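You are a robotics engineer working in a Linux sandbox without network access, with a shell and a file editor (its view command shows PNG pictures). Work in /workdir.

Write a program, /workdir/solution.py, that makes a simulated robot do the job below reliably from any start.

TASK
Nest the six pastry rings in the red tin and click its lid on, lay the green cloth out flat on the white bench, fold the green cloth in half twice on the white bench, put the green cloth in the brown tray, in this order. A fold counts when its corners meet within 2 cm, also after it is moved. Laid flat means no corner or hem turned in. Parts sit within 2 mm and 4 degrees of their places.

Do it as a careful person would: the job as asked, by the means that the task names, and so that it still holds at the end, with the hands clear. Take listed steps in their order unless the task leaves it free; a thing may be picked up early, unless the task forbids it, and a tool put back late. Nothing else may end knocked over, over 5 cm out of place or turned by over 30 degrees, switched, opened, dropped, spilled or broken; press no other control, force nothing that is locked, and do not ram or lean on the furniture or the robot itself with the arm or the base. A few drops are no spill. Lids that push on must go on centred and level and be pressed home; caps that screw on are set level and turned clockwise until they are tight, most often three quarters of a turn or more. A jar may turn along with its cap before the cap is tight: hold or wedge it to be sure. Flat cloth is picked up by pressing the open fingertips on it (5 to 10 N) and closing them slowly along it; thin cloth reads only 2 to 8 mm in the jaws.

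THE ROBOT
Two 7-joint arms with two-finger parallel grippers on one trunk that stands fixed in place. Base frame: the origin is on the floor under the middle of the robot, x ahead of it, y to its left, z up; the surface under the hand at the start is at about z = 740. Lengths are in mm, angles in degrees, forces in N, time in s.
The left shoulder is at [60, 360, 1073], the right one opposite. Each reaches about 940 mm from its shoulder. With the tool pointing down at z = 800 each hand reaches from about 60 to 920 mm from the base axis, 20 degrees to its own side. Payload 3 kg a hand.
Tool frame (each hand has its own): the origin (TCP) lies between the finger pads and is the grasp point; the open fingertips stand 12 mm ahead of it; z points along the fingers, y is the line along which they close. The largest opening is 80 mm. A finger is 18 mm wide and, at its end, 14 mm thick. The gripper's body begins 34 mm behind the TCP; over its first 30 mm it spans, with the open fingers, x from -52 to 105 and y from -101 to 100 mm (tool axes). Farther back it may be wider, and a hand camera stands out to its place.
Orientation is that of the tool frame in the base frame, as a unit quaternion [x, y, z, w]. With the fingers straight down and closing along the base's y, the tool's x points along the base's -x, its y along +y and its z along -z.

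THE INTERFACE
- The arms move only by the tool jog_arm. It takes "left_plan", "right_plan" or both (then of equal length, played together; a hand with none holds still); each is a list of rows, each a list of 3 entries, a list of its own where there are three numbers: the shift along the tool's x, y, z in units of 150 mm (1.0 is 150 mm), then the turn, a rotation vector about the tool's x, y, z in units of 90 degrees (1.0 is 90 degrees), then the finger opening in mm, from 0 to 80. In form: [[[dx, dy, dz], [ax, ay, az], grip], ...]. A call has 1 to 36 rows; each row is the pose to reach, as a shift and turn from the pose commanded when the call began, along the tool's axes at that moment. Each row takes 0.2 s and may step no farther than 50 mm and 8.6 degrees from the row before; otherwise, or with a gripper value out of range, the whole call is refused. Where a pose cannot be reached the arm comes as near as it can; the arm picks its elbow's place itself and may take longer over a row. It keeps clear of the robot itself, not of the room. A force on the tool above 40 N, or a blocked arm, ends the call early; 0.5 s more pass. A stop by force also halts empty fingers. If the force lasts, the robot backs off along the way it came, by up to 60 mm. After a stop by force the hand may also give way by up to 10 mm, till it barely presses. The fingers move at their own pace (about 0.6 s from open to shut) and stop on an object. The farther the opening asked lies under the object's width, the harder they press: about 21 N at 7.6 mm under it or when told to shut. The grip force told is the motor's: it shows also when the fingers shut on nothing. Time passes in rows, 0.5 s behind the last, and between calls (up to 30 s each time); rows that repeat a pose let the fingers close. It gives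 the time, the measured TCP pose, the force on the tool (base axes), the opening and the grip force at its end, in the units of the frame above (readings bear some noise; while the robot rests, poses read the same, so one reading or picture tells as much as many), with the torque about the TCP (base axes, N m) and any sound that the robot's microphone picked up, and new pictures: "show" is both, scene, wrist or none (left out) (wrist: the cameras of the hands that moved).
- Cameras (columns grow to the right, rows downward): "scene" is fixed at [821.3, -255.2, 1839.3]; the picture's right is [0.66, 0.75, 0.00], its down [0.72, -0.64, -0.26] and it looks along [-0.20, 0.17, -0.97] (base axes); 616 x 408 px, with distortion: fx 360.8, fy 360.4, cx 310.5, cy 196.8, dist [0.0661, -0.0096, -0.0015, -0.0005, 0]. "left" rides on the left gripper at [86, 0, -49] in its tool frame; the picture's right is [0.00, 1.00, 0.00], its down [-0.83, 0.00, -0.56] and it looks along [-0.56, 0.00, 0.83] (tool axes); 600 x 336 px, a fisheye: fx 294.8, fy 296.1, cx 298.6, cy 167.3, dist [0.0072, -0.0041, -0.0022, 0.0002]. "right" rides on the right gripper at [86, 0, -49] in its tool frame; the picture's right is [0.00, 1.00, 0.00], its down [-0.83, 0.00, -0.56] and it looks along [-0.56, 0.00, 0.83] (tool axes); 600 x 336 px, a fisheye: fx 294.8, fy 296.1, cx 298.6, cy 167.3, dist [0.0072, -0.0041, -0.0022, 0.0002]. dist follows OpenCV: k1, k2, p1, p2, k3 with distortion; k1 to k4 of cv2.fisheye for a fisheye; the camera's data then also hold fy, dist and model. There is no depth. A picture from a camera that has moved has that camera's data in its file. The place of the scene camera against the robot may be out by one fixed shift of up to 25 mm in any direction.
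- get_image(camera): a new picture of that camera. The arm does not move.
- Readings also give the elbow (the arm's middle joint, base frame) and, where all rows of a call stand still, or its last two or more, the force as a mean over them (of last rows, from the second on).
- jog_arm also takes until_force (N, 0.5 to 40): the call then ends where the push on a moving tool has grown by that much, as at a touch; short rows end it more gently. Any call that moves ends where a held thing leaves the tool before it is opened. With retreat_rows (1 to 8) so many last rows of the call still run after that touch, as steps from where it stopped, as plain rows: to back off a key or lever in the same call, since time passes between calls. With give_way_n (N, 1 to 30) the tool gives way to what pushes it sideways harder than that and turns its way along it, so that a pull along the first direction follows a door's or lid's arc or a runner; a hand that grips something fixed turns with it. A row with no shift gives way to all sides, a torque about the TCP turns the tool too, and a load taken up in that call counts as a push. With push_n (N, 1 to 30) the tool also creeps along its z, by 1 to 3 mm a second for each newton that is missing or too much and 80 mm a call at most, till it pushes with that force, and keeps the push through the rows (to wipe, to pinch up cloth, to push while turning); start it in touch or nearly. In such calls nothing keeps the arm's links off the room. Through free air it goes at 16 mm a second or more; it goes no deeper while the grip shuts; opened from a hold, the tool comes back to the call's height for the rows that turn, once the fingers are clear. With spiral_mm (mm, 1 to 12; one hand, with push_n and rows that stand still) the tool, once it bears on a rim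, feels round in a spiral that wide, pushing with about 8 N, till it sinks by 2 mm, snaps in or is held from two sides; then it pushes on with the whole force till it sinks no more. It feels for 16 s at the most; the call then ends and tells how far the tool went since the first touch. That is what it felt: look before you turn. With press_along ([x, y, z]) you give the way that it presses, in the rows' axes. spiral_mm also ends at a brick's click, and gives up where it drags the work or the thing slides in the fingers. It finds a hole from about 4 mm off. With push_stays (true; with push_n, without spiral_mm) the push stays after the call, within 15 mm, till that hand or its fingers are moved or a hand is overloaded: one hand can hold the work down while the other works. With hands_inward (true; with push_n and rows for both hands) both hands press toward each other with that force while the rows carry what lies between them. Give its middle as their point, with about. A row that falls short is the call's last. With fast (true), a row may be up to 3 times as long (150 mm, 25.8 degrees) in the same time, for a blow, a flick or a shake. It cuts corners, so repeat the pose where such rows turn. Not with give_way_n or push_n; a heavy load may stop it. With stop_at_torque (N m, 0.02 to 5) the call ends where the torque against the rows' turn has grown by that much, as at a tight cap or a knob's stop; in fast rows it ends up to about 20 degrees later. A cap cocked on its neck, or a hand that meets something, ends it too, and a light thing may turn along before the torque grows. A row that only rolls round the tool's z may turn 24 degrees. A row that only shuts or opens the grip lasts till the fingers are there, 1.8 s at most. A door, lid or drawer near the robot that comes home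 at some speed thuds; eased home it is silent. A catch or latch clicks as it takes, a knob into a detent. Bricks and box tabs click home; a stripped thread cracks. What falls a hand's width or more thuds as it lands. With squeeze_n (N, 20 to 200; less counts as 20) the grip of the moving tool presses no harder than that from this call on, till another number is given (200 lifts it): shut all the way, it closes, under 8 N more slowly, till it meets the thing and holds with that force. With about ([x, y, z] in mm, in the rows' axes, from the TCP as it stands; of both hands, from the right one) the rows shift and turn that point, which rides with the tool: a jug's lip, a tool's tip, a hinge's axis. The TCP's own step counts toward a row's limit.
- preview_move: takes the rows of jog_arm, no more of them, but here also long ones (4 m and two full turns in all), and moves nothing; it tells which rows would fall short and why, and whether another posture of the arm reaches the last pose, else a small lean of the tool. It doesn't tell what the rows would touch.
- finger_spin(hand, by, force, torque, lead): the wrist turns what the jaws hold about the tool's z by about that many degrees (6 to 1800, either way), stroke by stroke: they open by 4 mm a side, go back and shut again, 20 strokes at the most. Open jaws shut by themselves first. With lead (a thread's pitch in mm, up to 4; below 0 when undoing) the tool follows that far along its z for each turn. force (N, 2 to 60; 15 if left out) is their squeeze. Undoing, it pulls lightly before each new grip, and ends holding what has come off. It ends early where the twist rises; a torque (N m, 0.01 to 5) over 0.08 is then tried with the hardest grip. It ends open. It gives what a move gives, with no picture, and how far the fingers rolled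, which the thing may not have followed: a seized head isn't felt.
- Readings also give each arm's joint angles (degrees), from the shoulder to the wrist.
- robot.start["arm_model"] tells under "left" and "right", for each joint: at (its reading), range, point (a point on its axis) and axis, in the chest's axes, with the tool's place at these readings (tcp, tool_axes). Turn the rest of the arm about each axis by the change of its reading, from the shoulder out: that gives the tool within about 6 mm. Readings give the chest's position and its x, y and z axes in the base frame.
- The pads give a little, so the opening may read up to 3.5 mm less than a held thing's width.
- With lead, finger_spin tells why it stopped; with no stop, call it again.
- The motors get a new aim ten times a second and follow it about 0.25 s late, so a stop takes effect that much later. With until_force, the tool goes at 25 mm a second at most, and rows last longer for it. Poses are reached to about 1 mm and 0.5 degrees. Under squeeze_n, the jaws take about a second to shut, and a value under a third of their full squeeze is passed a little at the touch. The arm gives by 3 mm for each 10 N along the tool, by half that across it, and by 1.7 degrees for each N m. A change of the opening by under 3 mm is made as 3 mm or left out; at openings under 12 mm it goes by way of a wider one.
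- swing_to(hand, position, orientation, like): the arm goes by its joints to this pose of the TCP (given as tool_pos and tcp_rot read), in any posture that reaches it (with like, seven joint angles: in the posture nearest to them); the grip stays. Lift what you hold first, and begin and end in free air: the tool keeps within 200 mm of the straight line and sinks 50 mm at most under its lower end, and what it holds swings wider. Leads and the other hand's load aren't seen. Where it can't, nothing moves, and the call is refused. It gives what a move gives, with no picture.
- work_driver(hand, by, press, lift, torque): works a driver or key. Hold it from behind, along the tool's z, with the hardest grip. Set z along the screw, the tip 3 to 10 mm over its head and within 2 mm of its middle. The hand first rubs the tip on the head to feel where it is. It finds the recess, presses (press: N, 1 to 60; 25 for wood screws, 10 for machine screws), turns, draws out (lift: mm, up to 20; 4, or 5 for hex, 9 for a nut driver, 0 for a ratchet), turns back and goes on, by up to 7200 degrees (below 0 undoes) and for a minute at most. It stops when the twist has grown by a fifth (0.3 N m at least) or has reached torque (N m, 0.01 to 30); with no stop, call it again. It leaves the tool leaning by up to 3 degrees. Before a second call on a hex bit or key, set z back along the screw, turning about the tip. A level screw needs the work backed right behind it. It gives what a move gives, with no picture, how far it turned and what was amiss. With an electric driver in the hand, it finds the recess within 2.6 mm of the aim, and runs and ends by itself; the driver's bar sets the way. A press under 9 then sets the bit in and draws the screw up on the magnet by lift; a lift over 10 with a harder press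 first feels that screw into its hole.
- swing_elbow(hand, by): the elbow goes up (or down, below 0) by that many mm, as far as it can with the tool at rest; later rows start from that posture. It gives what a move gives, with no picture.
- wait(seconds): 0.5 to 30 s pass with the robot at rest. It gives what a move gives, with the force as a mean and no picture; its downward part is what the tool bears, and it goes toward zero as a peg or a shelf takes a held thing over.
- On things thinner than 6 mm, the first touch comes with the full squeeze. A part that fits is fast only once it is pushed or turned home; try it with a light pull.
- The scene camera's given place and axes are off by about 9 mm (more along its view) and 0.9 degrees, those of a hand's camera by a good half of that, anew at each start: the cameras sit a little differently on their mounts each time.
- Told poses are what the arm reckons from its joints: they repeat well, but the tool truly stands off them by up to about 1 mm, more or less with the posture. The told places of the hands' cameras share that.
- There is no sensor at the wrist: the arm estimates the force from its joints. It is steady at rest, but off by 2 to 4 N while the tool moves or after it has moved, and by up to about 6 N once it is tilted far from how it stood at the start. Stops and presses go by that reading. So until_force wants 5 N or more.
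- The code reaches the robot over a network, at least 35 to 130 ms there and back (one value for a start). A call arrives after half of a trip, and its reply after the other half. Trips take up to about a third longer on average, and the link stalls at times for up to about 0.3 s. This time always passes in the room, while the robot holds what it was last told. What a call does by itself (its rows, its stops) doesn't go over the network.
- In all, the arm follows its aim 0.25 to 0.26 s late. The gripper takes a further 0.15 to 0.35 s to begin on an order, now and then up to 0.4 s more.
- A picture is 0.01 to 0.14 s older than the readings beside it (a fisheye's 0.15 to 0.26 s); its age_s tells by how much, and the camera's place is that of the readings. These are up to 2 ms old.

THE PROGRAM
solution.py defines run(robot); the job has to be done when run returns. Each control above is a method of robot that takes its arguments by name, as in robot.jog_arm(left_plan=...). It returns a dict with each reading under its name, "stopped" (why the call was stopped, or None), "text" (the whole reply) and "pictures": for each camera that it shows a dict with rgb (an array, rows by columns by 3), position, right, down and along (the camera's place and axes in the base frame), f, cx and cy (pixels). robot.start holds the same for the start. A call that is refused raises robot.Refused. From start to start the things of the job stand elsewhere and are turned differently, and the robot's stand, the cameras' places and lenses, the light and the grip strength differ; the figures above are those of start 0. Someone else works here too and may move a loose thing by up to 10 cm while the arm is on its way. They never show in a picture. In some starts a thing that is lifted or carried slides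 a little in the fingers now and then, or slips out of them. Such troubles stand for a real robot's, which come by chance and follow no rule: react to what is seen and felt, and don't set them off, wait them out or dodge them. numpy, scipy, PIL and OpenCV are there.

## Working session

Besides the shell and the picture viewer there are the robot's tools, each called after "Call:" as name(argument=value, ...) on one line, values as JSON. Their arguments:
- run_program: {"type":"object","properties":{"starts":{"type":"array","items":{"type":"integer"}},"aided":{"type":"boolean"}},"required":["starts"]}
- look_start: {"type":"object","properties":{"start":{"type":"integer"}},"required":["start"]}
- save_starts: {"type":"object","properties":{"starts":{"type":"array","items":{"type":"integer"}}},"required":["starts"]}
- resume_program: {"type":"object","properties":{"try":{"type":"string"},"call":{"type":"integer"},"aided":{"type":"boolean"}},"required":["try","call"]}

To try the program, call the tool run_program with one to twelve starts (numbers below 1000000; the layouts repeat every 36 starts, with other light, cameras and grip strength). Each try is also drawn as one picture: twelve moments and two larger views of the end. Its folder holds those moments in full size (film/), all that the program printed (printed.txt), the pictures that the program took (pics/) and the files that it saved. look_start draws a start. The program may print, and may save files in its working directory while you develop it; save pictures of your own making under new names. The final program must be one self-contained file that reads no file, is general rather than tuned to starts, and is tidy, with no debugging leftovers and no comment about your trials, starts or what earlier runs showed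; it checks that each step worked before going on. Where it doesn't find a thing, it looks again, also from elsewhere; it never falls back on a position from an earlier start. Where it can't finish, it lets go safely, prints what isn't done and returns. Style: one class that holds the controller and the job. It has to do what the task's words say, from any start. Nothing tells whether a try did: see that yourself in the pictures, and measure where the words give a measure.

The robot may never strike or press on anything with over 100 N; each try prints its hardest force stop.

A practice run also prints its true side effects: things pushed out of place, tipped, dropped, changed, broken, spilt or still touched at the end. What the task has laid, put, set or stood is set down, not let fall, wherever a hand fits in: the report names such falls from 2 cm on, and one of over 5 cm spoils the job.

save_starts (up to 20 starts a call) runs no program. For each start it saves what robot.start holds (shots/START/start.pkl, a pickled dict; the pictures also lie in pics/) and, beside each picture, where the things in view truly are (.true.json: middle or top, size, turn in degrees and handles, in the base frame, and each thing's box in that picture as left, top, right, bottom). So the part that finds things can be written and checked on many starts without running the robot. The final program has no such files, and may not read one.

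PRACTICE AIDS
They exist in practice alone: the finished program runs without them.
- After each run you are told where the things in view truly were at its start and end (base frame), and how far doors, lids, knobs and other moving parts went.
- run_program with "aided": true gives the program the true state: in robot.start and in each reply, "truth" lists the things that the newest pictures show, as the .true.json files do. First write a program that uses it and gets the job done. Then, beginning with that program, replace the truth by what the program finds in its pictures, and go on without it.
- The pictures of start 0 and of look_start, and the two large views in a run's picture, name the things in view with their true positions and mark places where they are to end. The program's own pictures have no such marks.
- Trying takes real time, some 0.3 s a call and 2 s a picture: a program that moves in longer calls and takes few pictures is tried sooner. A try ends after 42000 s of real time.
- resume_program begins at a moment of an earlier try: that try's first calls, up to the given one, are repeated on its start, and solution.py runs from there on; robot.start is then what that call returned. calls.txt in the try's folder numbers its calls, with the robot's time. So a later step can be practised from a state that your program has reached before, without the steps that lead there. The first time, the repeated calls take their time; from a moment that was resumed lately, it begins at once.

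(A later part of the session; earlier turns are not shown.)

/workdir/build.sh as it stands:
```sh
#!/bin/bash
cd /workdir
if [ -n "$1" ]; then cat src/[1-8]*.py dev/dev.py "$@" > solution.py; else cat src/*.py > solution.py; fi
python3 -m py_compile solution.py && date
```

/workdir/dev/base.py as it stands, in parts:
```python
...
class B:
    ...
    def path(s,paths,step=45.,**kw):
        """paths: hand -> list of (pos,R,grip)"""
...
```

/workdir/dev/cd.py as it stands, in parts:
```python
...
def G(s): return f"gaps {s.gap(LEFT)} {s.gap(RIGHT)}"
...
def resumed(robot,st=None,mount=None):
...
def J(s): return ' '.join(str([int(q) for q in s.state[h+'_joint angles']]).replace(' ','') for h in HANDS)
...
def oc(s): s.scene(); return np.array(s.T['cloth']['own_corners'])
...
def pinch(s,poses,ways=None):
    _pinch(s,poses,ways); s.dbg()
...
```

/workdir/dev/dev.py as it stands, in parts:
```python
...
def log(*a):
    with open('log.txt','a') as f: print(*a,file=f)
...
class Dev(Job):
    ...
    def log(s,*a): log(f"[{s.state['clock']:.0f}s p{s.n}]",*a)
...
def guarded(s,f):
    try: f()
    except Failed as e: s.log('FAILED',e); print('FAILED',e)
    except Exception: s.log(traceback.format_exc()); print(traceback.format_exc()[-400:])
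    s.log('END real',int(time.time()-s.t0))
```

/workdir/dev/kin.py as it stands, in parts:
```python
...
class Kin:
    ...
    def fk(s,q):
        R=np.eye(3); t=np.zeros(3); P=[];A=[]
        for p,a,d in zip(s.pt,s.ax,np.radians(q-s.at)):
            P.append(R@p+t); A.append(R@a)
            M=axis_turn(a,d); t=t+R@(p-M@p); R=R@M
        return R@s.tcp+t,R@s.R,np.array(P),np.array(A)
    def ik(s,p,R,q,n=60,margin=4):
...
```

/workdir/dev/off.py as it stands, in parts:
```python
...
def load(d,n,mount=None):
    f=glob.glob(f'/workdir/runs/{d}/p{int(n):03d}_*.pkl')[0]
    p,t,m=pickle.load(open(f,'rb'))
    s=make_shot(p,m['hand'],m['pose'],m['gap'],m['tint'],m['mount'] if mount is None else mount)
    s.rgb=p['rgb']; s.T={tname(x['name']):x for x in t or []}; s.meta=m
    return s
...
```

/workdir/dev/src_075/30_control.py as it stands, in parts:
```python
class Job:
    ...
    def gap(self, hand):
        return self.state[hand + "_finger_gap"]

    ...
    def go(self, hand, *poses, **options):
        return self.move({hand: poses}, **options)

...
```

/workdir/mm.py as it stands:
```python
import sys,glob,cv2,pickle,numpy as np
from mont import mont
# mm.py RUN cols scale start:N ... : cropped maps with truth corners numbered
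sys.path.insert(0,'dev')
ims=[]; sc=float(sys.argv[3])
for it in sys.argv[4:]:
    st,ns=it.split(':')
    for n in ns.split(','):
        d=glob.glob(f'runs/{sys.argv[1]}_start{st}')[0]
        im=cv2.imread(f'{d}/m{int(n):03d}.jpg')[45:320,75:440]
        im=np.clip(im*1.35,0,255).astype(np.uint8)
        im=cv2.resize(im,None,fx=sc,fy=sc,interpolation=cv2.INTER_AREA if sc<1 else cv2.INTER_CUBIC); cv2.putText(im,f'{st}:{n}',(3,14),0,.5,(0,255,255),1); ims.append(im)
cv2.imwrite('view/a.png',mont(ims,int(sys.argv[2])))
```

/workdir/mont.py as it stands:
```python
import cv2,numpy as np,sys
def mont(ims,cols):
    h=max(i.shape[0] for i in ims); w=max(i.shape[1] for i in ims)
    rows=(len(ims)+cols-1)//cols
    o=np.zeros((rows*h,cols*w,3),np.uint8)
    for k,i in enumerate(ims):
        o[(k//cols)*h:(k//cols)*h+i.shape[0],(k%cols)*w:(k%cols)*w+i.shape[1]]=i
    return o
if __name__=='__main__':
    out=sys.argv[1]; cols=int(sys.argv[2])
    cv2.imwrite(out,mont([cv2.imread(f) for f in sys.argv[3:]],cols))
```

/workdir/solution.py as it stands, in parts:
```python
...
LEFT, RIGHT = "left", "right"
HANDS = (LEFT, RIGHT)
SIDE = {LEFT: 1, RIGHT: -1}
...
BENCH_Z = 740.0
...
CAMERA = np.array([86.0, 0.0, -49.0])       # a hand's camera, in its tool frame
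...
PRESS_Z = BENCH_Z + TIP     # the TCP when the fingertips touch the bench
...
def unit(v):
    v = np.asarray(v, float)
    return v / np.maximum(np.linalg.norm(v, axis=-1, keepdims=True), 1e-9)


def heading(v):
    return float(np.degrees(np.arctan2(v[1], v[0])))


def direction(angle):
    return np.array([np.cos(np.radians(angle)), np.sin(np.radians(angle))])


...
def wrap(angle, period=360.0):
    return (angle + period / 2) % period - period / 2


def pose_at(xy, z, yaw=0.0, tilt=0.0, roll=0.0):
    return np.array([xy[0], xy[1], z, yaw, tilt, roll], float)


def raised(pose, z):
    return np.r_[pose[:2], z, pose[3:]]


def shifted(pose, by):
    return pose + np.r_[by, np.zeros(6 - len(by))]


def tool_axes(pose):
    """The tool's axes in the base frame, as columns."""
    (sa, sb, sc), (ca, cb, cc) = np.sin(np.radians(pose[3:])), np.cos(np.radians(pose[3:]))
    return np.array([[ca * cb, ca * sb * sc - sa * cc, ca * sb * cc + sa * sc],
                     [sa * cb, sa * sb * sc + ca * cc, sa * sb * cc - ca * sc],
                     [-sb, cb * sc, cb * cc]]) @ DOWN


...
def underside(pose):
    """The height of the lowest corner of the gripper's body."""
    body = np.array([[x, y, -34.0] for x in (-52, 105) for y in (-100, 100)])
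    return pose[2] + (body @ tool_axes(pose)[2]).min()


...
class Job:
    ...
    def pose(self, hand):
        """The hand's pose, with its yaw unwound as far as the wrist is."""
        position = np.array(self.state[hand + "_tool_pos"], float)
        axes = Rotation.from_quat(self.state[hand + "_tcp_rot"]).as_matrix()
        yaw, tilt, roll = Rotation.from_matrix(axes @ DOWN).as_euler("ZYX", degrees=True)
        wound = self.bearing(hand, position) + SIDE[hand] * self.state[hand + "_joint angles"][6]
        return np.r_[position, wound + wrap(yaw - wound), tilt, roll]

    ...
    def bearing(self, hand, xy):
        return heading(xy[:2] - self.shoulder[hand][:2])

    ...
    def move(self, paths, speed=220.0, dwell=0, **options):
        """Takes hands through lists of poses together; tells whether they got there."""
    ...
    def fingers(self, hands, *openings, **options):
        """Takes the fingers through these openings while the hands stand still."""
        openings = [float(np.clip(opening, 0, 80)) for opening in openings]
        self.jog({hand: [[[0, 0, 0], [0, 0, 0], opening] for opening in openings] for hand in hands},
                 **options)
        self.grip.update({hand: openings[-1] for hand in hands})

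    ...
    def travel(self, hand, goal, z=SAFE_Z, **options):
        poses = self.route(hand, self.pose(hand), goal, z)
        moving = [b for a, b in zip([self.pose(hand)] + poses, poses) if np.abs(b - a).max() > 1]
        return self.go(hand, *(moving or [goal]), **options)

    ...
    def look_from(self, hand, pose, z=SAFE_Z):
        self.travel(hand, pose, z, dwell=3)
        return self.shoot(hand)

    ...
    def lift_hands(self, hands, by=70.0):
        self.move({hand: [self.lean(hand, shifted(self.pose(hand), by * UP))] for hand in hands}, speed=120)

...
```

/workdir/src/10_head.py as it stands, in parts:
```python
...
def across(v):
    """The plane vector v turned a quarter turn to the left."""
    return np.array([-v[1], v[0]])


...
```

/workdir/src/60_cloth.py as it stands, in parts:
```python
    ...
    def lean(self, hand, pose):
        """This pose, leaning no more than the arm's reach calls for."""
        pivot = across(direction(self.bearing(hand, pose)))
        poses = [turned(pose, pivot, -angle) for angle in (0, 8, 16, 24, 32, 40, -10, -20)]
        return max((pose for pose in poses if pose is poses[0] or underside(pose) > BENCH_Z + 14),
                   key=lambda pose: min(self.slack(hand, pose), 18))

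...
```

View /workdir/view/a.png

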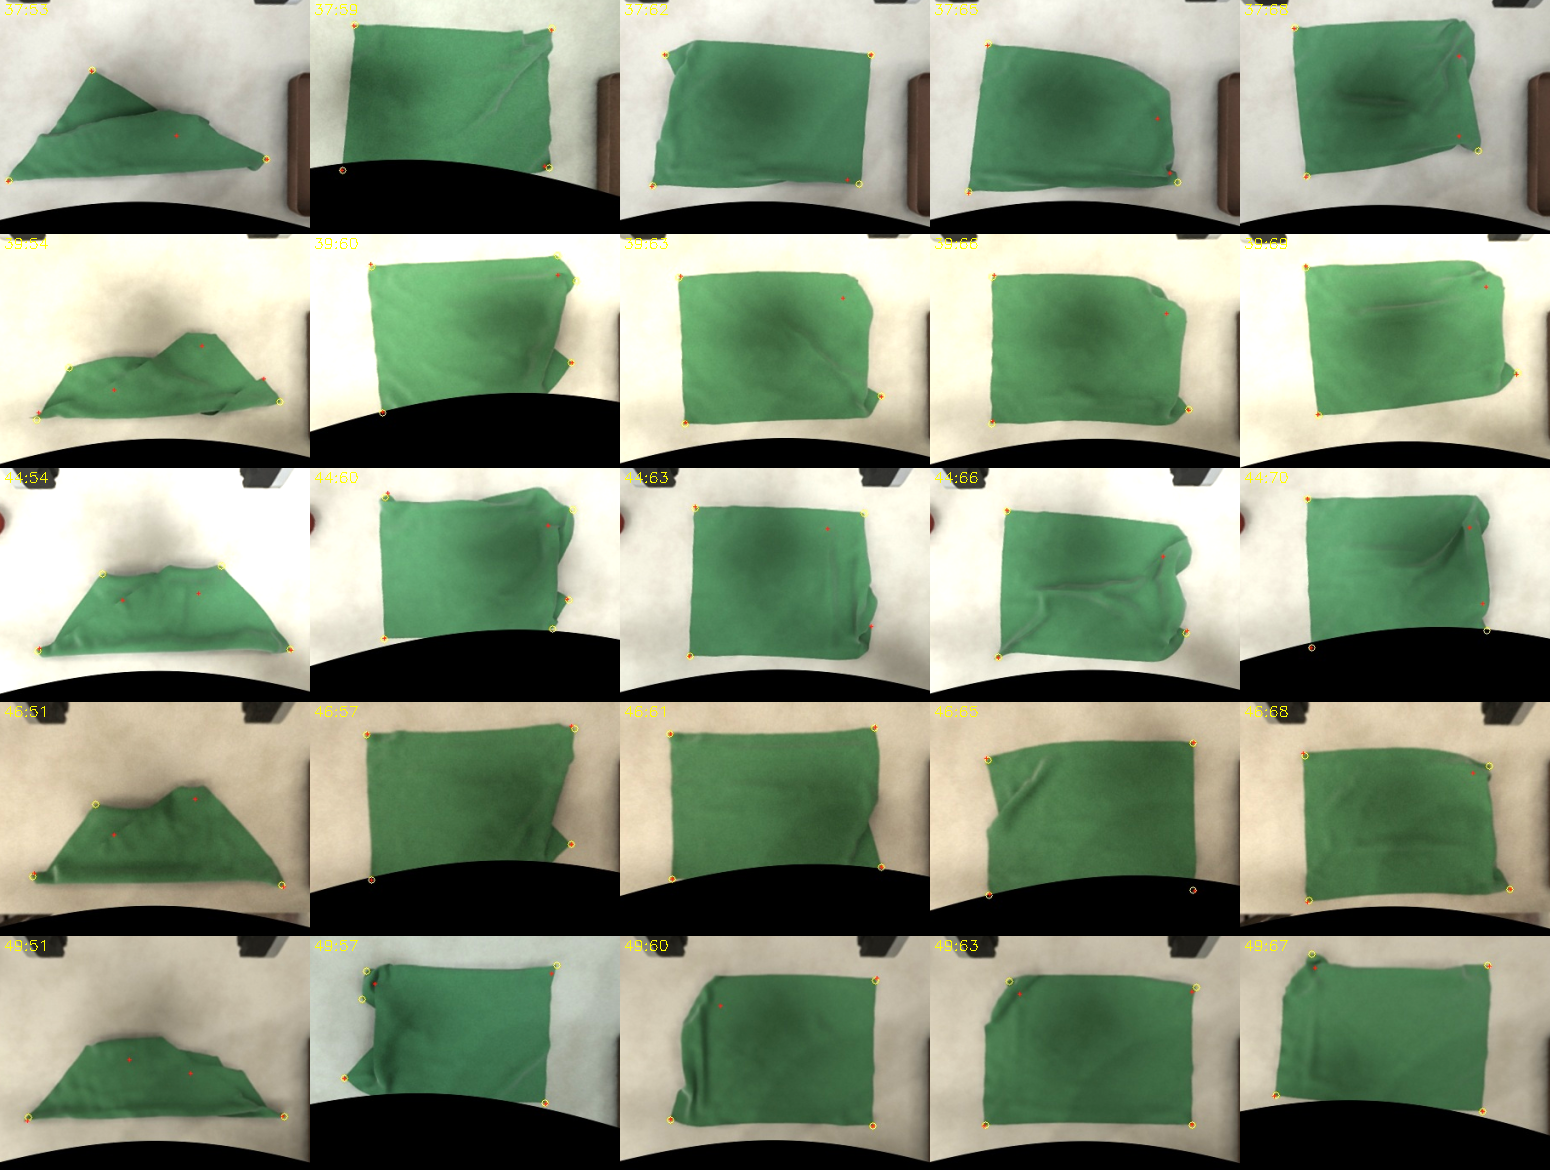

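```bash
cd /workdir; python3 mm.py 076 5 0.85 36:63,68,71,76,79 45:88,94,97,100,103 68:53,59,63,74,77 51:57,63,69,73,77; sed -n '/MARK flat/,/MARK fold1/p' runs/076_start36/log.txt | cut -c1-230; sed -n '/MARK flat/,/MARK failed/p' runs/076_start68/log.txt | cut -c1-230
```

```text
[832s p80] MARK flat own [[455,290,743],[796,292,741],[818,-185,748],[475,-188,749]] nn 343 all 598 open 0.95 top 754
   corner p81 left [788.7 297.9] moved [-13.1   7. ] true-seen [ 7.3 -5.9] z741 a100
   corner p82 right [456.6 292.7] moved [-0.2  2.7] true-seen [-1.6 -2.7] z743 a89
[859s p82] pinch left [ 764.5  273.5  753.8 -133.9   -0.2    0.2] Fz 8 gap 6.1 right [484.3 269.4 754.4 -44.3  -0.1   0.6] Fz 7 gap 6.2
[859s p83]   at [ 764.5  273.5  753.8 -133.9   -0.2    0.2] [484.3 269.4 754.4 -44.3  -0.1   0.6] gaps 6.1 6.2 own [[461,290,753],[781,303,746],[825,-173,748],[476,-185,749]] nn 349 all 589 open 0.91 top 762
[861s p84]   carry [624.6 256.5 812.    0.8 275.2] gaps 2.0 2.0 own [[466,270,810],[788,286,802],[825,-173,748],[476,-185,749]] nn 349 all 574 open 0.9 top 812
[867s p85]   carry [ 556.4  283.  1233.    45.   275.2] gaps 2.0 2.0 own [[440,168,1233],[676,406,1225],[703,401,757],[462,155,758]] nn 344 all 592 open 0.09 top 1235
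[873s p86]   carry [796.8  42.6 973.   45.  275.2] gaps 1.8 2.0 own [[682,-71,974],[921,167,974],[699,404,744],[459,152,741]] nn 348 all 528 open 0.67 top 983
   corner p87 right [465.6 151.1] moved [-29.5  35.4] true-seen [-6.6  0.9] z741 a94
[878s p88]   at [716.4 345.2 789.  -89.9   0.2   0.5] [522.6 139.1 788.7   0.3   0.2  -0.1] gaps 2.0 2.0 own [[500,139,789],[713,382,778],[698,405,744],[459,152,741]] nn 64 all 348 open 0.5 top 789
   corner p89 left [695.6 404.2] moved [ 1.4 24.5] true-seen [2.4 0.8] z744 a82
   corner p90 right [460.3 153.5] moved [-5.3  2.5] true-seen [-1.3 -1.5] z741 a89
[880s p91]   at [693.2 362.7 765.3 -88.4   0.    0. ] [507.7 156.2 764.7   1.6   0.    0. ] gaps 2.0 2.0 own [[486,156,765],[686,398,754],[690,411,741],[459,151,741]] nn 36 all 348 open 0.5 top 767
[881s p92]   at [692.1 362.4 762.4 -87.7   0.    0. ] [508.8 156.4 762.    1.6   0.    0. ] gaps 2.0 2.0 own [[487,156,762],[684,398,751],[690,410,741],[459,151,741]] nn 35 all 347 open 0.5 top 766
[887s p92] fold_first 
[895s p93] cloth_outline area 87 (642,-9 a89 b4) (877,258 a85 b5) (689,410 a99 b7)
      mid [665.5 202.3] ax 48 L [355.7 351.2] B [241.6 246. ] rough 14 blunt 22
      own [[474,158,756],[699,410,742],[689,416,741],[453,151,738]] nn 29 all 357 open 0.51 top 762
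[897s p94] cloth_outline area 87 (453,149 a89 b4) (640,-8 a91 b4) (872,259 a85 b5) (689,410 a100 b6)
      mid [663.6 202.3] ax 48 L [353.6 352.3] B [237.7 244.1] rough 11 blunt 4
      own [[474,158,756],[699,410,742],[689,416,741],[453,151,738]] nn 29 all 357 open 0.51 top 762
[897s p95] MARK fold1 [[0,0,756],[-19,337,742],[-30,334,741],[-10,-20,738]] nn 29 all 357 top 762
[555s p64] MARK flat own [[406,250,743],[757,257,741],[766,-234,744],[419,-227,753]] nn 351 all 603 open 0.97 top 753
   corner p65 left [757.6 256.7] moved [-0.9  2.6] true-seen [-0.6  0.3] z741 a95
   corner p66 right [407.1 248.9] moved [-2.  -2.1] true-seen [-1.1  1.1] z743 a90
[575s p66] pinch left [ 735.2  231.6  753.9 -133.8   -0.     0.1] Fz 9 gap 2.4 right [432.7 226.6 753.9 -43.7  -0.2   0.3] Fz 6 gap 2.4
[575s p67]   at [ 735.2  231.6  753.9 -133.8   -0.     0.1] [432.7 226.6 753.9 -43.7  -0.2   0.3] gaps 2.4 2.4 own [[416,252,741],[754,251,756],[772,-221,744],[420,-226,748]] nn 352 all 592 open 0.91 top 763
[577s p68]   carry [584.2 214.1 812.    0.9 297.5] gaps 2.1 2.4 own [[420,241,807],[751,237,810],[772,-221,744],[420,-226,748]] nn 352 all 584 open 0.92 top 810
[583s p69]   carry [ 507.   218.8 1233.    45.   297.5] gaps 2.1 2.4 own [[378,105,1221],[630,343,1236],[635,301,754],[369,81,785]] nn 347 all 583 open 0.09 top 1236
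[588s p70]   carry [747.4 -21.6 973.   45.  297.5] gaps 2.1 2.4 own [[619,-131,963],[870,103,979],[627,304,742],[430,36,741]] nn 344 all 505 open 0.65 top 979
   corner p71 right [419.7  28.7] moved [-18.1 -14.9] true-seen [10.3  7.3] z741 a118
[593s p72]   at [684.3 235.3 790.2 -89.8   0.2   0. ] [477.4  17.1 788.5   0.2   0.1  -0.2] gaps 2.1 2.4 own [[449,22,773],[684,264,793],[630,303,742],[430,36,741]] nn 84 all 345 open 0.53 top 794
   corner p73 left NOT FOUND near [664.1 273. ]
[593s p73] fold_first FAILED a corner of the cloth is not where it should be
[593s p73] MARK failed a corner of the cloth is not where it should be
```

View /workdir/view/a.png

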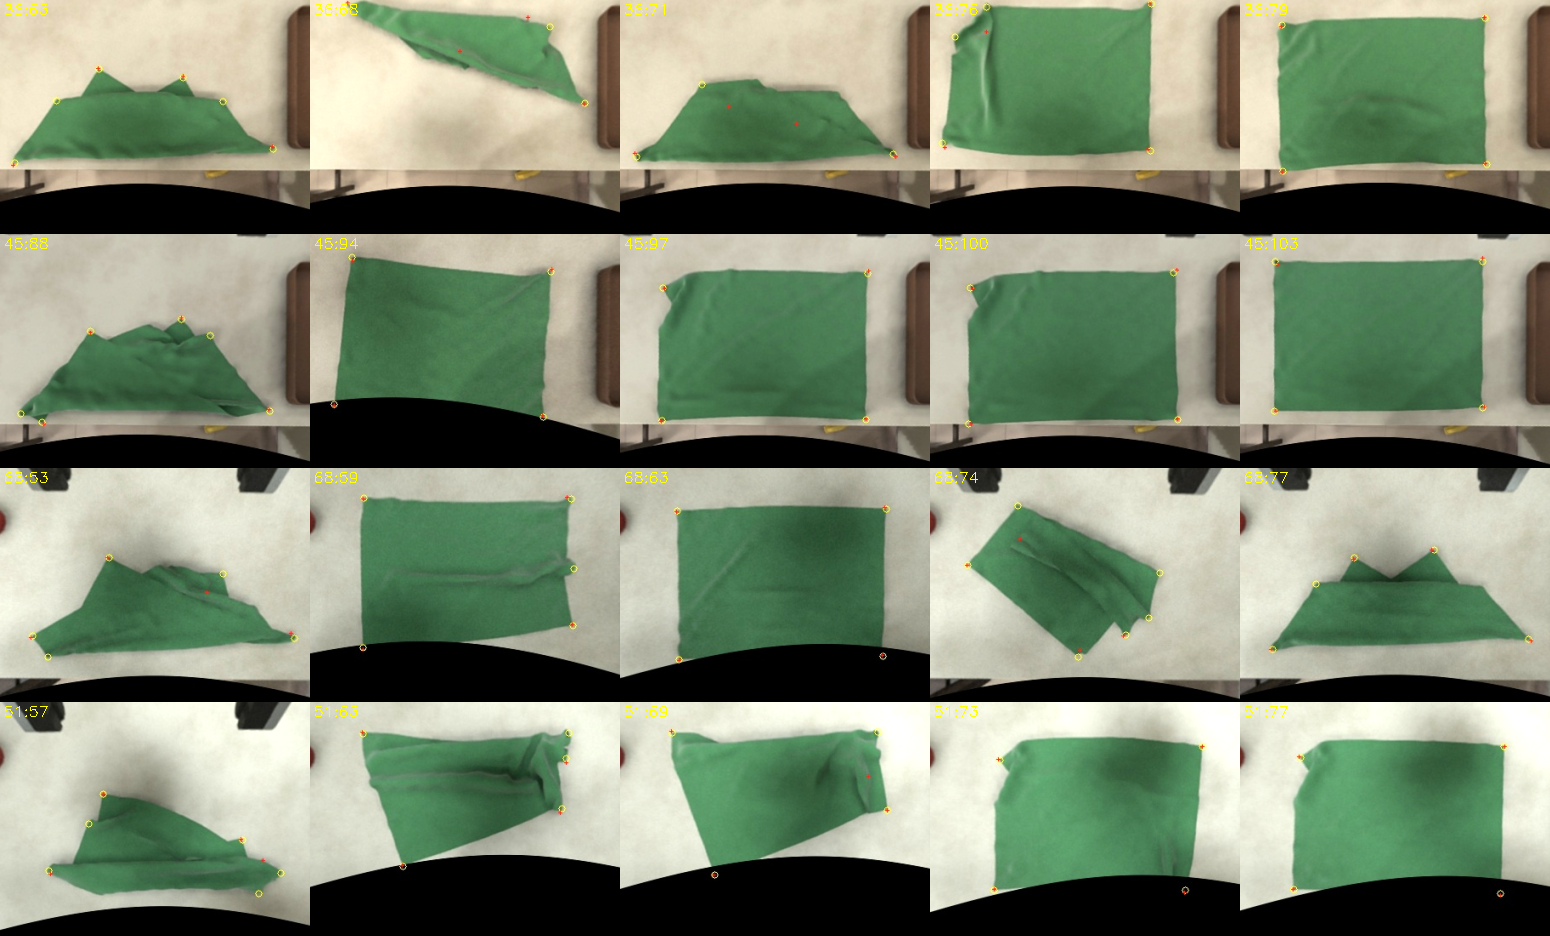

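```bash
cd /workdir
cat dev/kin.py; cat mz2.py; cat mb.py; ls -d runs/056* ; sed -n '383,387p' runs/056*/calls.txt | cut -c1-150; grep -n "own" runs/056*/log.txt | head -8 | cut -c1-220; python3 - <<'E'
import pickle
s=pickle.load(open('shots/27/start.pkl','rb'))
m=s['arm_model']['left']; print({k:v for k,v in m.items()})
E
```

```text
import numpy as np
from scipy.spatial.transform import Rotation as Rot
def axis_turn(a, t):
    K=np.array([[0,-a[2],a[1]],[a[2],0,-a[0]],[-a[1],a[0],0]])
    return np.eye(3)+np.sin(t)*K+(1-np.cos(t))*K@K
class Kin:
    def __init__(s,start,h):
        m=start['arm_model'][h]
        s.at=np.array(m['at']); s.lo,s.hi=np.array(m['range']).T
        c=np.array(start['chest position'])
        s.pt=np.array(m['point'])+c; s.ax=np.array(m['axis']); s.ax/=np.linalg.norm(s.ax,axis=1)[:,None]
        s.tcp=np.array(m['tcp'])+c; s.R=np.array(m['tool_axes']).T
    def fk(s,q):
        R=np.eye(3); t=np.zeros(3); P=[];A=[]
        for p,a,d in zip(s.pt,s.ax,np.radians(q-s.at)):
            P.append(R@p+t); A.append(R@a)
            M=axis_turn(a,d); t=t+R@(p-M@p); R=R@M
        return R@s.tcp+t,R@s.R,np.array(P),np.array(A)
    def ik(s,p,R,q,n=60,margin=4):
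        q=np.array(q,float)
        for i in range(n):
            tp,tR,P,A=s.fk(q)
            e=np.r_[(p-tp)/300,Rot.from_matrix(R@tR.T).as_rotvec()]
            if np.abs(e).max()<5e-4: break
            J=np.vstack([np.cross(A,tp-P).T/300,A.T])
            dq=J.T@np.linalg.solve(J@J.T+2e-3*np.eye(6),e)
            dq*=min(1,0.3/np.abs(dq).max())
            q=np.clip(q+np.degrees(dq),s.lo+margin,s.hi-margin)
        return q,np.linalg.norm(e[:3])*300,np.degrees(np.linalg.norm(e[3:]))
import sys,glob,cv2,pickle,numpy as np
from mont import mont
ims=[]
for n in sys.argv[3:]:
    r,k=n.split(':') if ':' in n else (sys.argv[1],n)
    d=sorted(glob.glob(f'runs/{r}*'))[-1] if '_' not in r else sorted(glob.glob(f'runs/*{r}'))[-1]
    f=glob.glob(f'{d}/p{int(k):03d}_*.pkl')[0]; im=np.ascontiguousarray(pickle.load(open(f,'rb'))[0]['rgb'][...,::-1])
    im=im[146:336,170:450].astype(float); g=im[...,1][im[...,1]>im[...,2]*1.25]
    im=np.clip(im*(170/np.percentile(g if len(g)>50 else im,95)),0,255).astype(np.uint8)
    im=cv2.resize(im,None,fx=1.3,fy=1.3,interpolation=cv2.INTER_CUBIC); cv2.putText(im,n,(3,14),0,.5,(0,255,255),1); ims.append(im)
cv2.imwrite('view/a.png',mont(ims,int(sys.argv[2])))
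import sys,pickle,cv2,glob,numpy as np
from mont import mont
# mb.py RUN cols rows(a:b) N.. : brightened crops
d=sorted(glob.glob(f'runs/{sys.argv[1]}*'))[-1]; a,b=map(int,sys.argv[3].split(':')); ims=[]
for n in sys.argv[4:]:
    dd=d
    if ':' in n: dd,n=n.split(':'); dd=sorted(glob.glob(f'runs/*{dd}'))[-1]
    f=glob.glob(f'{dd}/p{int(n):03d}_*.pkl')[0]; im=pickle.load(open(f,'rb'))[0]['rgb'][a:b,:600,::-1]
    im=np.ascontiguousarray(np.clip(im*1.5,0,255).astype(np.uint8)); cv2.putText(im,n,(3,14),0,.5,(0,255,255),1); ims.append(im)
cv2.imwrite('view/a.png',mont(ims,int(sys.argv[2])))
runs/056_start27
383 703.3 s jog_arm
384 703.4 s get_image
385 703.6 s get_image
386 705.9 s jog_arm
387 711.3 s jog_arm
3:      own [[790,-192,747],[449,-197,746],[447,299,743],[789,278,742]] nn 343 all 599 open 0.94 top 755
12:      own [[766,-188,743],[418,-185,745],[413,298,746],[766,301,744]] nn 353 all 601 open 0.97 top 751
20:      own [[762,-187,743],[411,-181,750],[416,306,746],[769,301,744]] nn 353 all 602 open 0.98 top 750
22:[703s p8] MARK flat own [[762,-187,743],[411,-181,750],[416,306,746],[769,301,744]] nn 353 all 602 open 0.98 top 750
29:      own [[594,316,743],[411,12,741],[423,-10,746],[597,301,746]] nn 26 all 368 open 0.51 top 757
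34:[777s p16]   carry [595.9 101.6 802.  150.4 233.7] gaps 2.2 2.6 own [[587,289,743],[426,45,741],[441,20,743],[591,270,746]] nn 29 all 306 open 0.43 top 805 [4,21,17,140,-17,20,7] [12,62,29,68,-31,57,-103]
35:[780s p17]   carry [595.9 101.6 950.  150.4 233.7] gaps 2.2 2.6 own [[514,154,762],[492,167,789],[525,118,773],[535,152,775]] nn 37 all 61 open 0.07 top 957 [0,-1,25,139,0,41,-5] [11,50,33,67,-27,69,-106]
36:[782s p18]   carry [465.8  72.5 955.  120.  233.7] gaps 2.2 2.6 own [[432,166,767],[414,185,793],[417,125,778],[449,152,781]] nn 42 all 62 open 0.08 top 961 [6,-17,22,155,9,40,-38] [-1,15,38,121,-13,47,-75]
{'at': [4.03, -21.4, 5.02, 144.01, 2.17, 57.23, 7.51], 'range': [[-164.0, 164.0], [-99.0, 99.0], [-164.0, 164.0], [6.0, 174.0], [-164.0, 164.0], [-33.0, 179.0], [-209.0, 119.0]], 'point': [[60.0, 360.0, 0.0], [60.0, 360.0, 0.0], [-55.0, 368.1, 294.2], [20.8, 355.5, 324.2], [385.0, 304.2, 186.3], [385.0, 304.2, 186.3], [472.4, 292.7, 79.5]], 'axis': [[0.0, 0.0, -1.0], [0.0703, 0.9975, 0.0], [0.364, -0.0257, -0.931], [0.1512, 0.988, 0.0319], [-0.8346, 0.1103, 0.5397], [0.1311, 0.9914, 0.0], [-0.0019, 0.0002, 1.0]], 'slides': [False, False, False, False, False, False, False], 'tcp': [472.6, 292.7, -20.5], 'tool_axes': [[-1.0, 0.0005, -0.0019], [0.0005, 1.0, -0.0002], [0.0019, -0.0002, -1.0]]}
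```

```bash
cd /workdir; cat > dev/y0.py <<'E'
def at_point(xyz,yaw,tilt,local=(0,0,8.)):
    p=pose_at(xyz,xyz[2],yaw,tilt); p[:3]-=tool_axes(p)@np.array(local); return p
def corners4(s):
    o=oc(s); k=lambda d:int(np.argmax(o[:,:2]@np.array(d)))
    return o,dict(FL=k([1,1]),FR=k([1,-1]),NL=k([-1,1]),NR=k([-1,-1]))
def say(s,*a): s.log(*a); print(*a)
def dv(s,pairs):
    o=oc(s); return ' '.join(str(np.round(o[a]-o[b]).astype(int).tolist()).replace(' ','')+f"z{o[b][2]:.0f}" for a,b in pairs)
def peek(s,hand,tip,yaw,d=95,z=815,tilt=0):
    s.grip[hand]=80.; m=s.bearing(hand,tip)-SIDE[hand]*45; yaw=m+wrap(yaw-m)
    p=pose_at(tip,z,yaw,tilt); p[:2]-=(tool_axes(p)@CAMERA)[:2]+d*direction(yaw)
    return s.look_from(hand,p,z=z+15).n
def plough(s,tips,ways,h,start=80,end=-15,opening=8.,speed=50):
    def P(hand,d,z): 
        m=s.bearing(hand,tips[hand])-SIDE[hand]*45
        return pose_at(tips[hand]+d*ways[hand],z,m+wrap(heading(ways[hand])-m))
    for hand in tips: s.grip[hand]=opening; s.travel(hand,P(hand,start,820),z=830)
    s.move({x:[P(x,start,PRESS_Z+h)] for x in tips},speed=100,dwell=1)
    s.move({x:[P(x,end,PRESS_Z+h)] for x in tips},speed=speed,dwell=1)
    s.lift_hands(list(tips))
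E
cat > dev/y1.py <<'E'
def flip_path(s,hand,g0,g1,yaw0,yaw1,t0,t1,h):
    half=np.linalg.norm(g1-g0)/2; f=unit(g1-g0); out=[]
    for run,z,k in ((0.12,0.16,.05),(0.5,0.52,.25),(0.9,0.88,.45),(1.15,0.88,.6),(1.5,0.6,.85)):
        out.append(at_point(np.r_[g0+f*half*run,BENCH_Z+4+max(half*z,h if run>1 else 0)],yaw0+(yaw1-yaw0)*k,t0+(t1-t0)*k))
    out.append(at_point(np.r_[g1-f*0.45*h,BENCH_Z+4+h],yaw1,t1))
    return out
def exp(s):
    o,c=corners4(s); far={LEFT:c['FL'],RIGHT:c['FR']}; near={LEFT:c['NL'],RIGHT:c['NR']}; prs=[(far[h],near[h]) for h in HANDS]
    pre={LEFT:-15,RIGHT:0}; fin={LEFT:(45,18),RIGHT:(62,40)}
    d0={h:direction(180+SIDE[h]*45) for h in HANDS}; d1={h:direction(-SIDE[h]*45) for h in HANDS}
    g0={h:o[far[h],:2]+34*d0[h] for h in HANDS}; g1={h:o[near[h],:2]+34*d1[h] for h in HANDS}
    poses={h:pose_at(g0[h]-d0[h]*pre[h]*.4,PRESS_Z,-SIDE[h]*135,pre[h]) for h in HANDS}
    for h in HANDS: s.grip[h]=46.; s.travel(h,raised(poses[h],830),z=850)
    s.pinch(poses); say(s,G(s))
    ok=s.move({h:flip_path(s,h,g0[h],g1[h]+[0,-SIDE[h]*2],-SIDE[h]*135,-SIDE[h]*200,pre[h],*fin[h]) for h in HANDS},speed=110,dwell=2)
    say(s,ok,'held',dv(s,prs),G(s),J(s),s.pose(LEFT),s.pose(RIGHT))
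    s.fingers(HANDS,20,40,40); say(s,'open',dv(s,prs))
    s.move({h:[shifted(s.pose(h),[-25,0,20]),np.r_[s.pose(h)[:2]+[-20,0],860,s.pose(h)[3]+SIDE[h]*30,0,0]] for h in HANDS},speed=100)
    say(s,'free',dv(s,prs)); o=oc(s); tips={h:o[near[h],:2] for h in HANDS}
    say(s,[peek(s,h,tips[h]+25*d1[h],-SIDE[h]*110) for h in HANDS])
    plough(s,tips,d1,9); say(s,'ploughed',dv(s,prs))
    say(s,[peek(s,h,tips[h]+25*d1[h],-SIDE[h]*110) for h in HANDS])
def run(robot):
    s=resumed(robot,27); guarded(s,lambda:exp(s))
E
sed -i 's/print(traceback.format_exc()\[-400:\])/print(traceback.format_exc().strip().split("\\n")[-1][:150])/' dev/dev.py
./build.sh dev/cd.py dev/y0.py dev/y1.py; python3 - <<'E'
import pickle,sys
sys.path.insert(0,'dev')
exec(open('solution.py').read())
from kin import Kin
st=pickle.load(open('shots/27/start.pkl','rb'))
for h,g0,g1,pre,fin in ((LEFT,[745,277],[440,282],-15,(45,18)),(RIGHT,[738,-163],[435,-157],0,(62,40))):
    K=Kin(st,h); q=np.array([0,20,0,110,0,50,-100.])
    g0=np.array(g0,float);g1=np.array(g1,float)
    for p in [pose_at(g0,752,-SIDE[h]*135,pre)]+flip_path(None,h,g0,g1,-SIDE[h]*135,-SIDE[h]*200,pre,*fin):
        q,e,a=K.ik(p[:3],tool_axes(p),q,200); P=K.fk(q)[2]
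        print(h,p,q.round(),round(e),round(a),'wrist',P[4].round(),'under',round(underside(p)))
E
```

```text
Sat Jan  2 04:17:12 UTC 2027
left [ 745.  277.  752. -135.  -15.    0.] [  -3.   57.   10.   79.    3.   55. -134.] 0 0 wrist [696. 318. 968.] under 758
left [ 727.9  278.4  776.2 -138.2  -12.     0. ] [  -3.   50.   10.   88.    2.   51. -135.] 0 0 wrist [673. 312. 992.] under 788
left [ 668.8  278.2  831.3 -151.2    0.     0. ] [   0.   31.    8.  113.   -7.   36. -139.] 0 0 wrist [ 583.  297. 1038.] under 865
left [ 606.1  278.8  886.  -164.2   12.     0. ] [   2.   14.    6.  134.  -17.   21. -141.] 0 0 wrist [ 485.  302. 1074.] under 908
left [ 566.8  279.6  885.7 -174.    21.     0. ] [   8.   10.   -4.  145.  -37.    5. -133.] 0 0 wrist [ 430.  330. 1057.] under 899
left [ 511.6  281.6  842.  -190.2   36.     0. ] [  21.   20.  -13.  161.   -7.  -29. -173.] 29 7 wrist [323. 327. 959.] under 839
left [ 442.8  283.8  767.7 -200.    45.     0. ] [ -23.   41.   23.  170.   -6.  -29. -205.] 150 40 wrist [213. 328. 898.] under 755
right [ 738. -163.  752.  135.    0.    0.] [  10.   54.    7.   85.   -9.   41. -114.] 0 0 wrist [ 656. -195.  959.] under 786
right [ 719.5 -162.4  776.2  138.2    3.1    0. ] [  12.   48.    6.   93.  -11.   38. -114.] 0 0 wrist [ 631. -192.  981.] under 807
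right [ 660.4 -160.5  830.5  151.2   15.5    0. ] [  21.   32.   -2.  115.  -26.   25. -110.] 0 0 wrist [ 547. -193. 1022.] under 849
right [ 598.  -159.3  884.4  164.2   27.9    0. ] [ 36.  18. -18. 132. -53.  13. -94.] 0 0 wrist [ 476. -216. 1065.] under 890
right [ 559.  -159.   883.7  174.    37.2    0. ] [  50.   16.  -32.  134. -100.    8.  -55.] 0 0 wrist [ 467. -222. 1079.] under 879
right [ 504.5 -159.6  839.8  190.2   52.7    0. ] [  44.   15.  -16.  144. -158.   30.   -6.] 0 0 wrist [ 396. -188. 1035.] under 819
right [ 446.4 -159.8  787.8  200.    62.     0. ] [  84.   31.  -43.  155. -160.   53.   22.] 12 6 wrist [ 299. -178.  957.] under 758
```

```bash
cd /workdir; python3 - <<'E'
import pickle,sys
sys.path.insert(0,'dev')
exec(open('solution.py').read())
from kin import Kin
st=pickle.load(open('shots/27/start.pkl','rb'))
K=Kin(st,LEFT)
for xy in ((440,280),(480,240),(520,240)):
  for yaw in (-180,-200,-215):
    q=np.array([0,20,0,130,0,30,-150.]); out=[]
    for t in range(0,61,5):
        p=pose_at(xy,790,yaw,t); q,e,a=K.ik(p[:3],tool_axes(p),q,200)
        if e>2 or a>1: break
        out=(t,q.round())
    print(xy,yaw,out)
E
```

```text
(440, 280) -180 (20, array([  40.,   21.,  -27.,  165.,  -10.,  -24., -154.]))
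(440, 280) -200 (20, array([   9.,   20.,   -2.,  165.,  -12.,  -24., -181.]))
(440, 280) -215 (25, array([ -17.,   23.,   17.,  165.,  -17.,  -29., -201.]))
(480, 240) -180 (25, array([  52.,   28.,  -34.,  158.,  -12.,  -25., -143.]))
(480, 240) -200 (25, array([  20.,   24.,   -8.,  158.,  -13.,  -28., -173.]))
(480, 240) -215 (25, array([  -6.,   25.,   13.,  157.,  -16.,  -24., -194.]))
(520, 240) -180 (30, array([  50.,   33.,  -33.,  153.,   -9.,  -29., -145.]))
(520, 240) -200 (25, array([  14.,   26.,   -4.,  152.,  -14.,  -23., -175.]))
(520, 240) -215 (30, array([ -12.,   30.,   18.,  152.,  -17.,  -27., -197.]))
```

```bash
cd /workdir; sed -i 's/pre={LEFT:-15,RIGHT:0}; fin={LEFT:(45,18),RIGHT:(62,40)}/pre={LEFT:-18,RIGHT:0}; fin={LEFT:(18,42),RIGHT:(0,42)}/; s/g1-f\*0.45\*h/g1-f*0.55*h/' dev/y1.py; ./build.sh dev/cd.py dev/y0.py dev/y1.py
```

```text
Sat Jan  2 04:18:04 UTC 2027
```

Call:
resume_program(try="056_start27", call=385, aided=true)

```text
start 27: the program ran to its end; ended at 756 s after 29 calls; force stops 3, the hardest at 48 N; side effects: none; picture: runs/077_start27/film.png
truly, at the start (base frame, mm): red tin middle [520.0, 266.0, 750.0], turned -20.0 degrees; purple pastry ring middle [623.0, 287.0, 755.0], turned 5.0 degrees; green pastry ring middle [376.0, 263.0, 755.0], turned -68.0 degrees; yellow pastry ring middle [446.0, 399.0, 755.0], turned -130.0 degrees; orange pastry ring middle [666.0, 416.0, 755.0], turned 42.0 degrees; pink pastry ring middle [537.0, 479.0, 755.0], turned 57.0 degrees; teal pastry ring middle [602.0, 146.0, 755.0], turned 48.0 degrees; red tin lid middle [747.0, 204.0, 764.0], turned -171.0 degrees; green cloth middle [585.0, -75.0, 760.0], its own corners [[497.0, 20.0, 741.0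], [618.0, -23.0, 741.0], [642.0, -65.0, 760.0], [501.0, -171.0, 742.0]], 22% lying open; white bench top [660.0, -10.0, 740.0], turned -90.0 degrees; shift tray top [520.0, -410.0, 744.0], turned -90.0 degrees; brown tray middle [520.0, -410.0, 755.0], turned -90.0 degrees
truly, at the end (base frame, mm): red tin middle [523.0, 465.0, 750.0], turned -26.0 degrees; red tin lid middle [523.0, 465.0, 774.0], turned -176.0 degrees; green cloth middle [486.0, 53.0, 744.0], its own corners [[446.0, -184.0, 754.0], [424.0, -184.0, 741.0], [437.0, 300.0, 743.0], [467.0, 298.0, 759.0]], 42% lying open; white bench top [660.0, -10.0, 740.0], turned -90.0 degrees; shift tray top [520.0, -410.0, 744.0], turned -90.0 degrees; brown tray middle [520.0, -410.0, 755.0], turned -90.0 degrees
gaps 2.0 2.4
True held [39,-31,64]z745 [55,53,35]z747 gaps 1.8 2.4 [9,19,-4,160,-20,-18,-174] [-22,27,41,142,-49,24,-136] [ 458.6  279.2  790.1 -200.4   17.9    0.3] [ 456.9 -153.8  789.8  199.7   -0.     0.2]
open [54,-12,15]z745 [42,7,16]z741
free [54,-12,15]z745 [42,7,16]z741
[7, 8]
ploughed [30,-2,16]z743 [22,0,13]z741
[10, 11]
```

```bash
cd /workdir; grep -n '!' runs/077_start27/log.txt | cut -c1-200; python3 mb.py 077 2 60:336 7 8 10 11
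```

```text
(no output)
```

View /workdir/view/a.png

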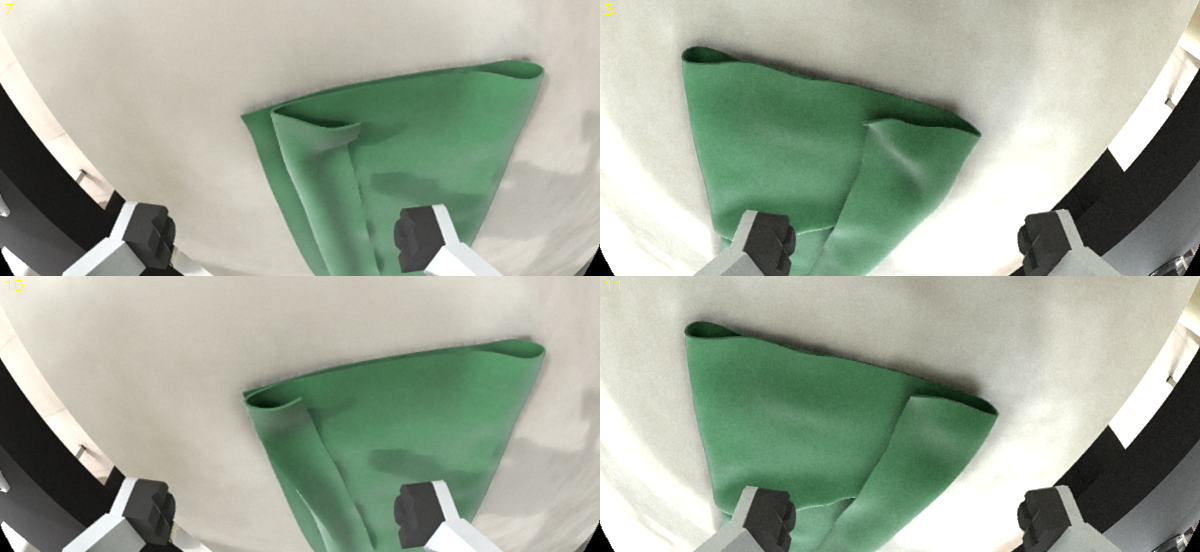

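```bash
cd /workdir; tail -32 runs/077_start27/calls.txt | cut -c1-60 | tr '\n' ';'; cat runs/077_start27/log.txt | cut -c1-120
```

```text
383 703.3 s jog_arm;384 703.4 s get_image;385 703.6 s get_image;386 703.8 s get_image;387 703.9 s get_image;388 708.4 s jog_arm;389 712.8 s jog_arm;390 714.3 s jog_arm;391 715.7 s jog_arm;392 717.7 s jog_arm;393 721.5 s jog_arm;394 726.5 s jog_arm;395 726.7 s get_image;396 729.0 s jog_arm;397 729.1 s get_image;398 731.2 s jog_arm;399 731.4 s get_image;400 731.5 s get_image;401 734.5 s jog_arm;402 734.7 s get_image;403 737.8 s jog_arm;404 737.9 s get_image;405 740.8 s jog_arm;406 743.6 s jog_arm;407 745.0 s jog_arm;408 747.9 s jog_arm;409 749.1 s jog_arm;410 749.2 s get_image;411 752.5 s jog_arm;412 752.6 s get_image;413 755.9 s jog_arm;414 756.0 s get_image;[722s p2] pinch left [ 740.8  270.1  757.1 -134.8  -17.9    0.2] Fz 8 gap 2.0 right [ 739.2 -161.7  754.1  135.1   -0.1 
[722s p2] gaps 2.0 2.4
[726s p3] True held [39,-31,64]z745 [55,53,35]z747 gaps 1.8 2.4 [9,19,-4,160,-20,-18,-174] [-22,27,41,142,-49,24,-136] [
[729s p4] open [54,-12,15]z745 [42,7,16]z741
[731s p5] free [54,-12,15]z745 [42,7,16]z741
[738s p8] [7, 8]
[749s p9] ploughed [30,-2,16]z743 [22,0,13]z741
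[756s p11] [10, 11]
[756s p11] END real 103
```

```bash
cd /workdir; cat > dev/y2.py <<'E'
def exp(s):
    o=oc(s); prs=[(3,2),(0,1)]; tips={LEFT:o[2,:2]+[0,-22],RIGHT:o[1,:2]+[0,22]}
    say(s,'start',dv(s,prs),o[2],o[1])
    ways={h:direction(0) for h in HANDS}
    plough(s,tips,ways,7,start=100,end=-45,opening=20.); say(s,'ploughed',dv(s,prs),oc(s)[[2,1]].ravel())
    say(s,[peek(s,h,tips[h]+[20,0],-SIDE[h]*110) for h in HANDS])
def run(robot):
    s=resumed(robot,27); guarded(s,lambda:exp(s))
E
./build.sh dev/cd.py dev/y0.py dev/y2.py
```

```text
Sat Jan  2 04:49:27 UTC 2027
```

Call:
resume_program(try="077_start27", call=404, aided=true)

```text
start 27: the program ran to its end; ended at 762 s after 14 calls; force stops 0; side effects: none; picture: runs/078_start27/film.png
truly, at the start (base frame, mm): red tin middle [520.0, 266.0, 750.0], turned -20.0 degrees; purple pastry ring middle [623.0, 287.0, 755.0], turned 5.0 degrees; green pastry ring middle [376.0, 263.0, 755.0], turned -68.0 degrees; yellow pastry ring middle [446.0, 399.0, 755.0], turned -130.0 degrees; orange pastry ring middle [666.0, 416.0, 755.0], turned 42.0 degrees; pink pastry ring middle [537.0, 479.0, 755.0], turned 57.0 degrees; teal pastry ring middle [602.0, 146.0, 755.0], turned 48.0 degrees; red tin lid middle [747.0, 204.0, 764.0], turned -171.0 degrees; green cloth middle [585.0, -75.0, 760.0], its own corners [[497.0, 20.0, 741.0], [618.0, -23.0, 741.0], [642.0, -65.0, 760.0], [501.0, -171.0, 742.0]], 22% lying open; white bench top [660.0, -10.0, 740.0], turned -90.0 degrees; shift tray top [520.0, -410.0, 744.0], turned -90.0 degrees; brown tray middle [520.0, -410.0, 755.0], turned -90.0 degrees
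truly, at the end (base frame, mm): red tin middle [523.0, 465.0, 750.0], turned -26.0 degrees; red tin lid middle [523.0, 465.0, 774.0], turned -176.0 degrees; green cloth middle [455.0, 61.0, 744.0], its own corners [[392.0, -173.0, 759.0], [425.0, -180.0, 741.0], [368.0, 294.0, 743.0], [370.0, 278.0, 773.0]], 44% lying open; white bench top [660.0, -10.0, 740.0], turned -90.0 degrees; shift tray top [520.0, -410.0, 744.0], turned -90.0 degrees; brown tray middle [520.0, -410.0, 755.0], turned -90.0 degrees
start [54,-12,15]z745 [42,7,16]z741 [437. 300. 745.] [ 424. -184.  741.]
ploughed [2,-16,30]z743 [-33,7,18]z741 [ 368.  294.  743.  425. -180.  741.]
[6, 7]
```

```bash
cd /workdir; python3 mb.py 078 2 40:336 6 7
```

```text
(no output)
```

View /workdir/view/a.png

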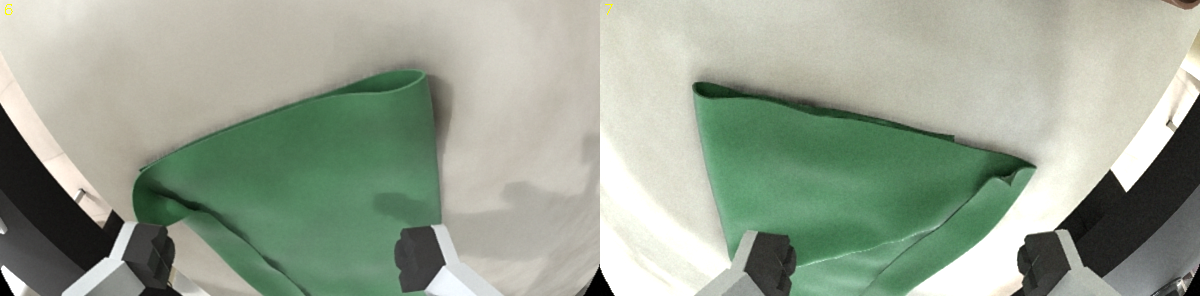

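```bash
cd /workdir
cat >> dev/y0.py <<'E'
def stand_up(s,hand,tip,d,pre,fin,h,depth=34.,opening=46.,carry=0.):
    m=s.bearing(hand,tip)-SIDE[hand]*45; yaw=m+wrap(heading(d)-m); g=tip+depth*d
    p0=at_point(np.r_[g-(9*d if pre else 0)*.5,BENCH_Z],yaw,pre,(9 if pre else 0,0,12))
    s.grip[hand]=opening; s.travel(hand,raised(p0,830),z=840); s.pinch({hand:p0})
    here=s.pose(hand); A=tool_axes(here); e=here[:3]+A@[9,0,12]; e[2]=BENCH_Z+3
    path=[at_point(e,yaw,0,(9,0,12))]; e=e+np.r_[18*d,0]
    path+=[at_point(e+np.r_[carry*d,h]*k*k,yaw,fin*k,(-9,0,12)) for k in (.33,.66,1)]
    ok=s.go(hand,*path,speed=60,dwell=1); g=s.gap(hand); o=oc(s); held=o[np.argmin(np.linalg.norm(o[:,:2]-tip,axis=1))]
    s.fingers([hand],16,30,30); here=s.pose(hand)
    s.go(hand,shifted(here,-45*tool_axes(here)[:,2]),pose_at(here[:2]+45*d,850,yaw),speed=100)
    o=oc(s); now=o[np.argmin(np.linalg.norm(o[:,:2]-tip,axis=1))]
    f=lambda q:[round((q[:2]-tip)@d),round((q[:2]-tip)@across(d)),round(q[2]-BENCH_Z)]
    say(s,hand,ok,g,'held',f(held),'now',f(now))
E
cat > dev/y3.py <<'E'
def exp(s):
    o,c=corners4(s); say(s,c); ns=[]
    for k,hand,ang,a in (('FL',LEFT,225,(-18,45,0)),('FR',RIGHT,135,(-18,62,14,34,46,5)),('NL',LEFT,-45,(0,45,0)),('NR',RIGHT,45,(-18,45,0,30,42))):
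        tip=oc(s)[c[k],:2]; d=direction(ang); stand_up(s,hand,tip,d,*a)
        ns.append(peek(s,hand,tip+25*d,-SIDE[hand]*90,d=100,z=800)); s.go(hand,s.lean(hand,raised(s.pose(hand),870)))
    say(s,ns)
def run(robot):
    s=resumed(robot,27); guarded(s,lambda:exp(s))
E
./build.sh dev/cd.py dev/y0.py dev/y3.py
```

```text
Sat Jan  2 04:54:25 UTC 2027
```

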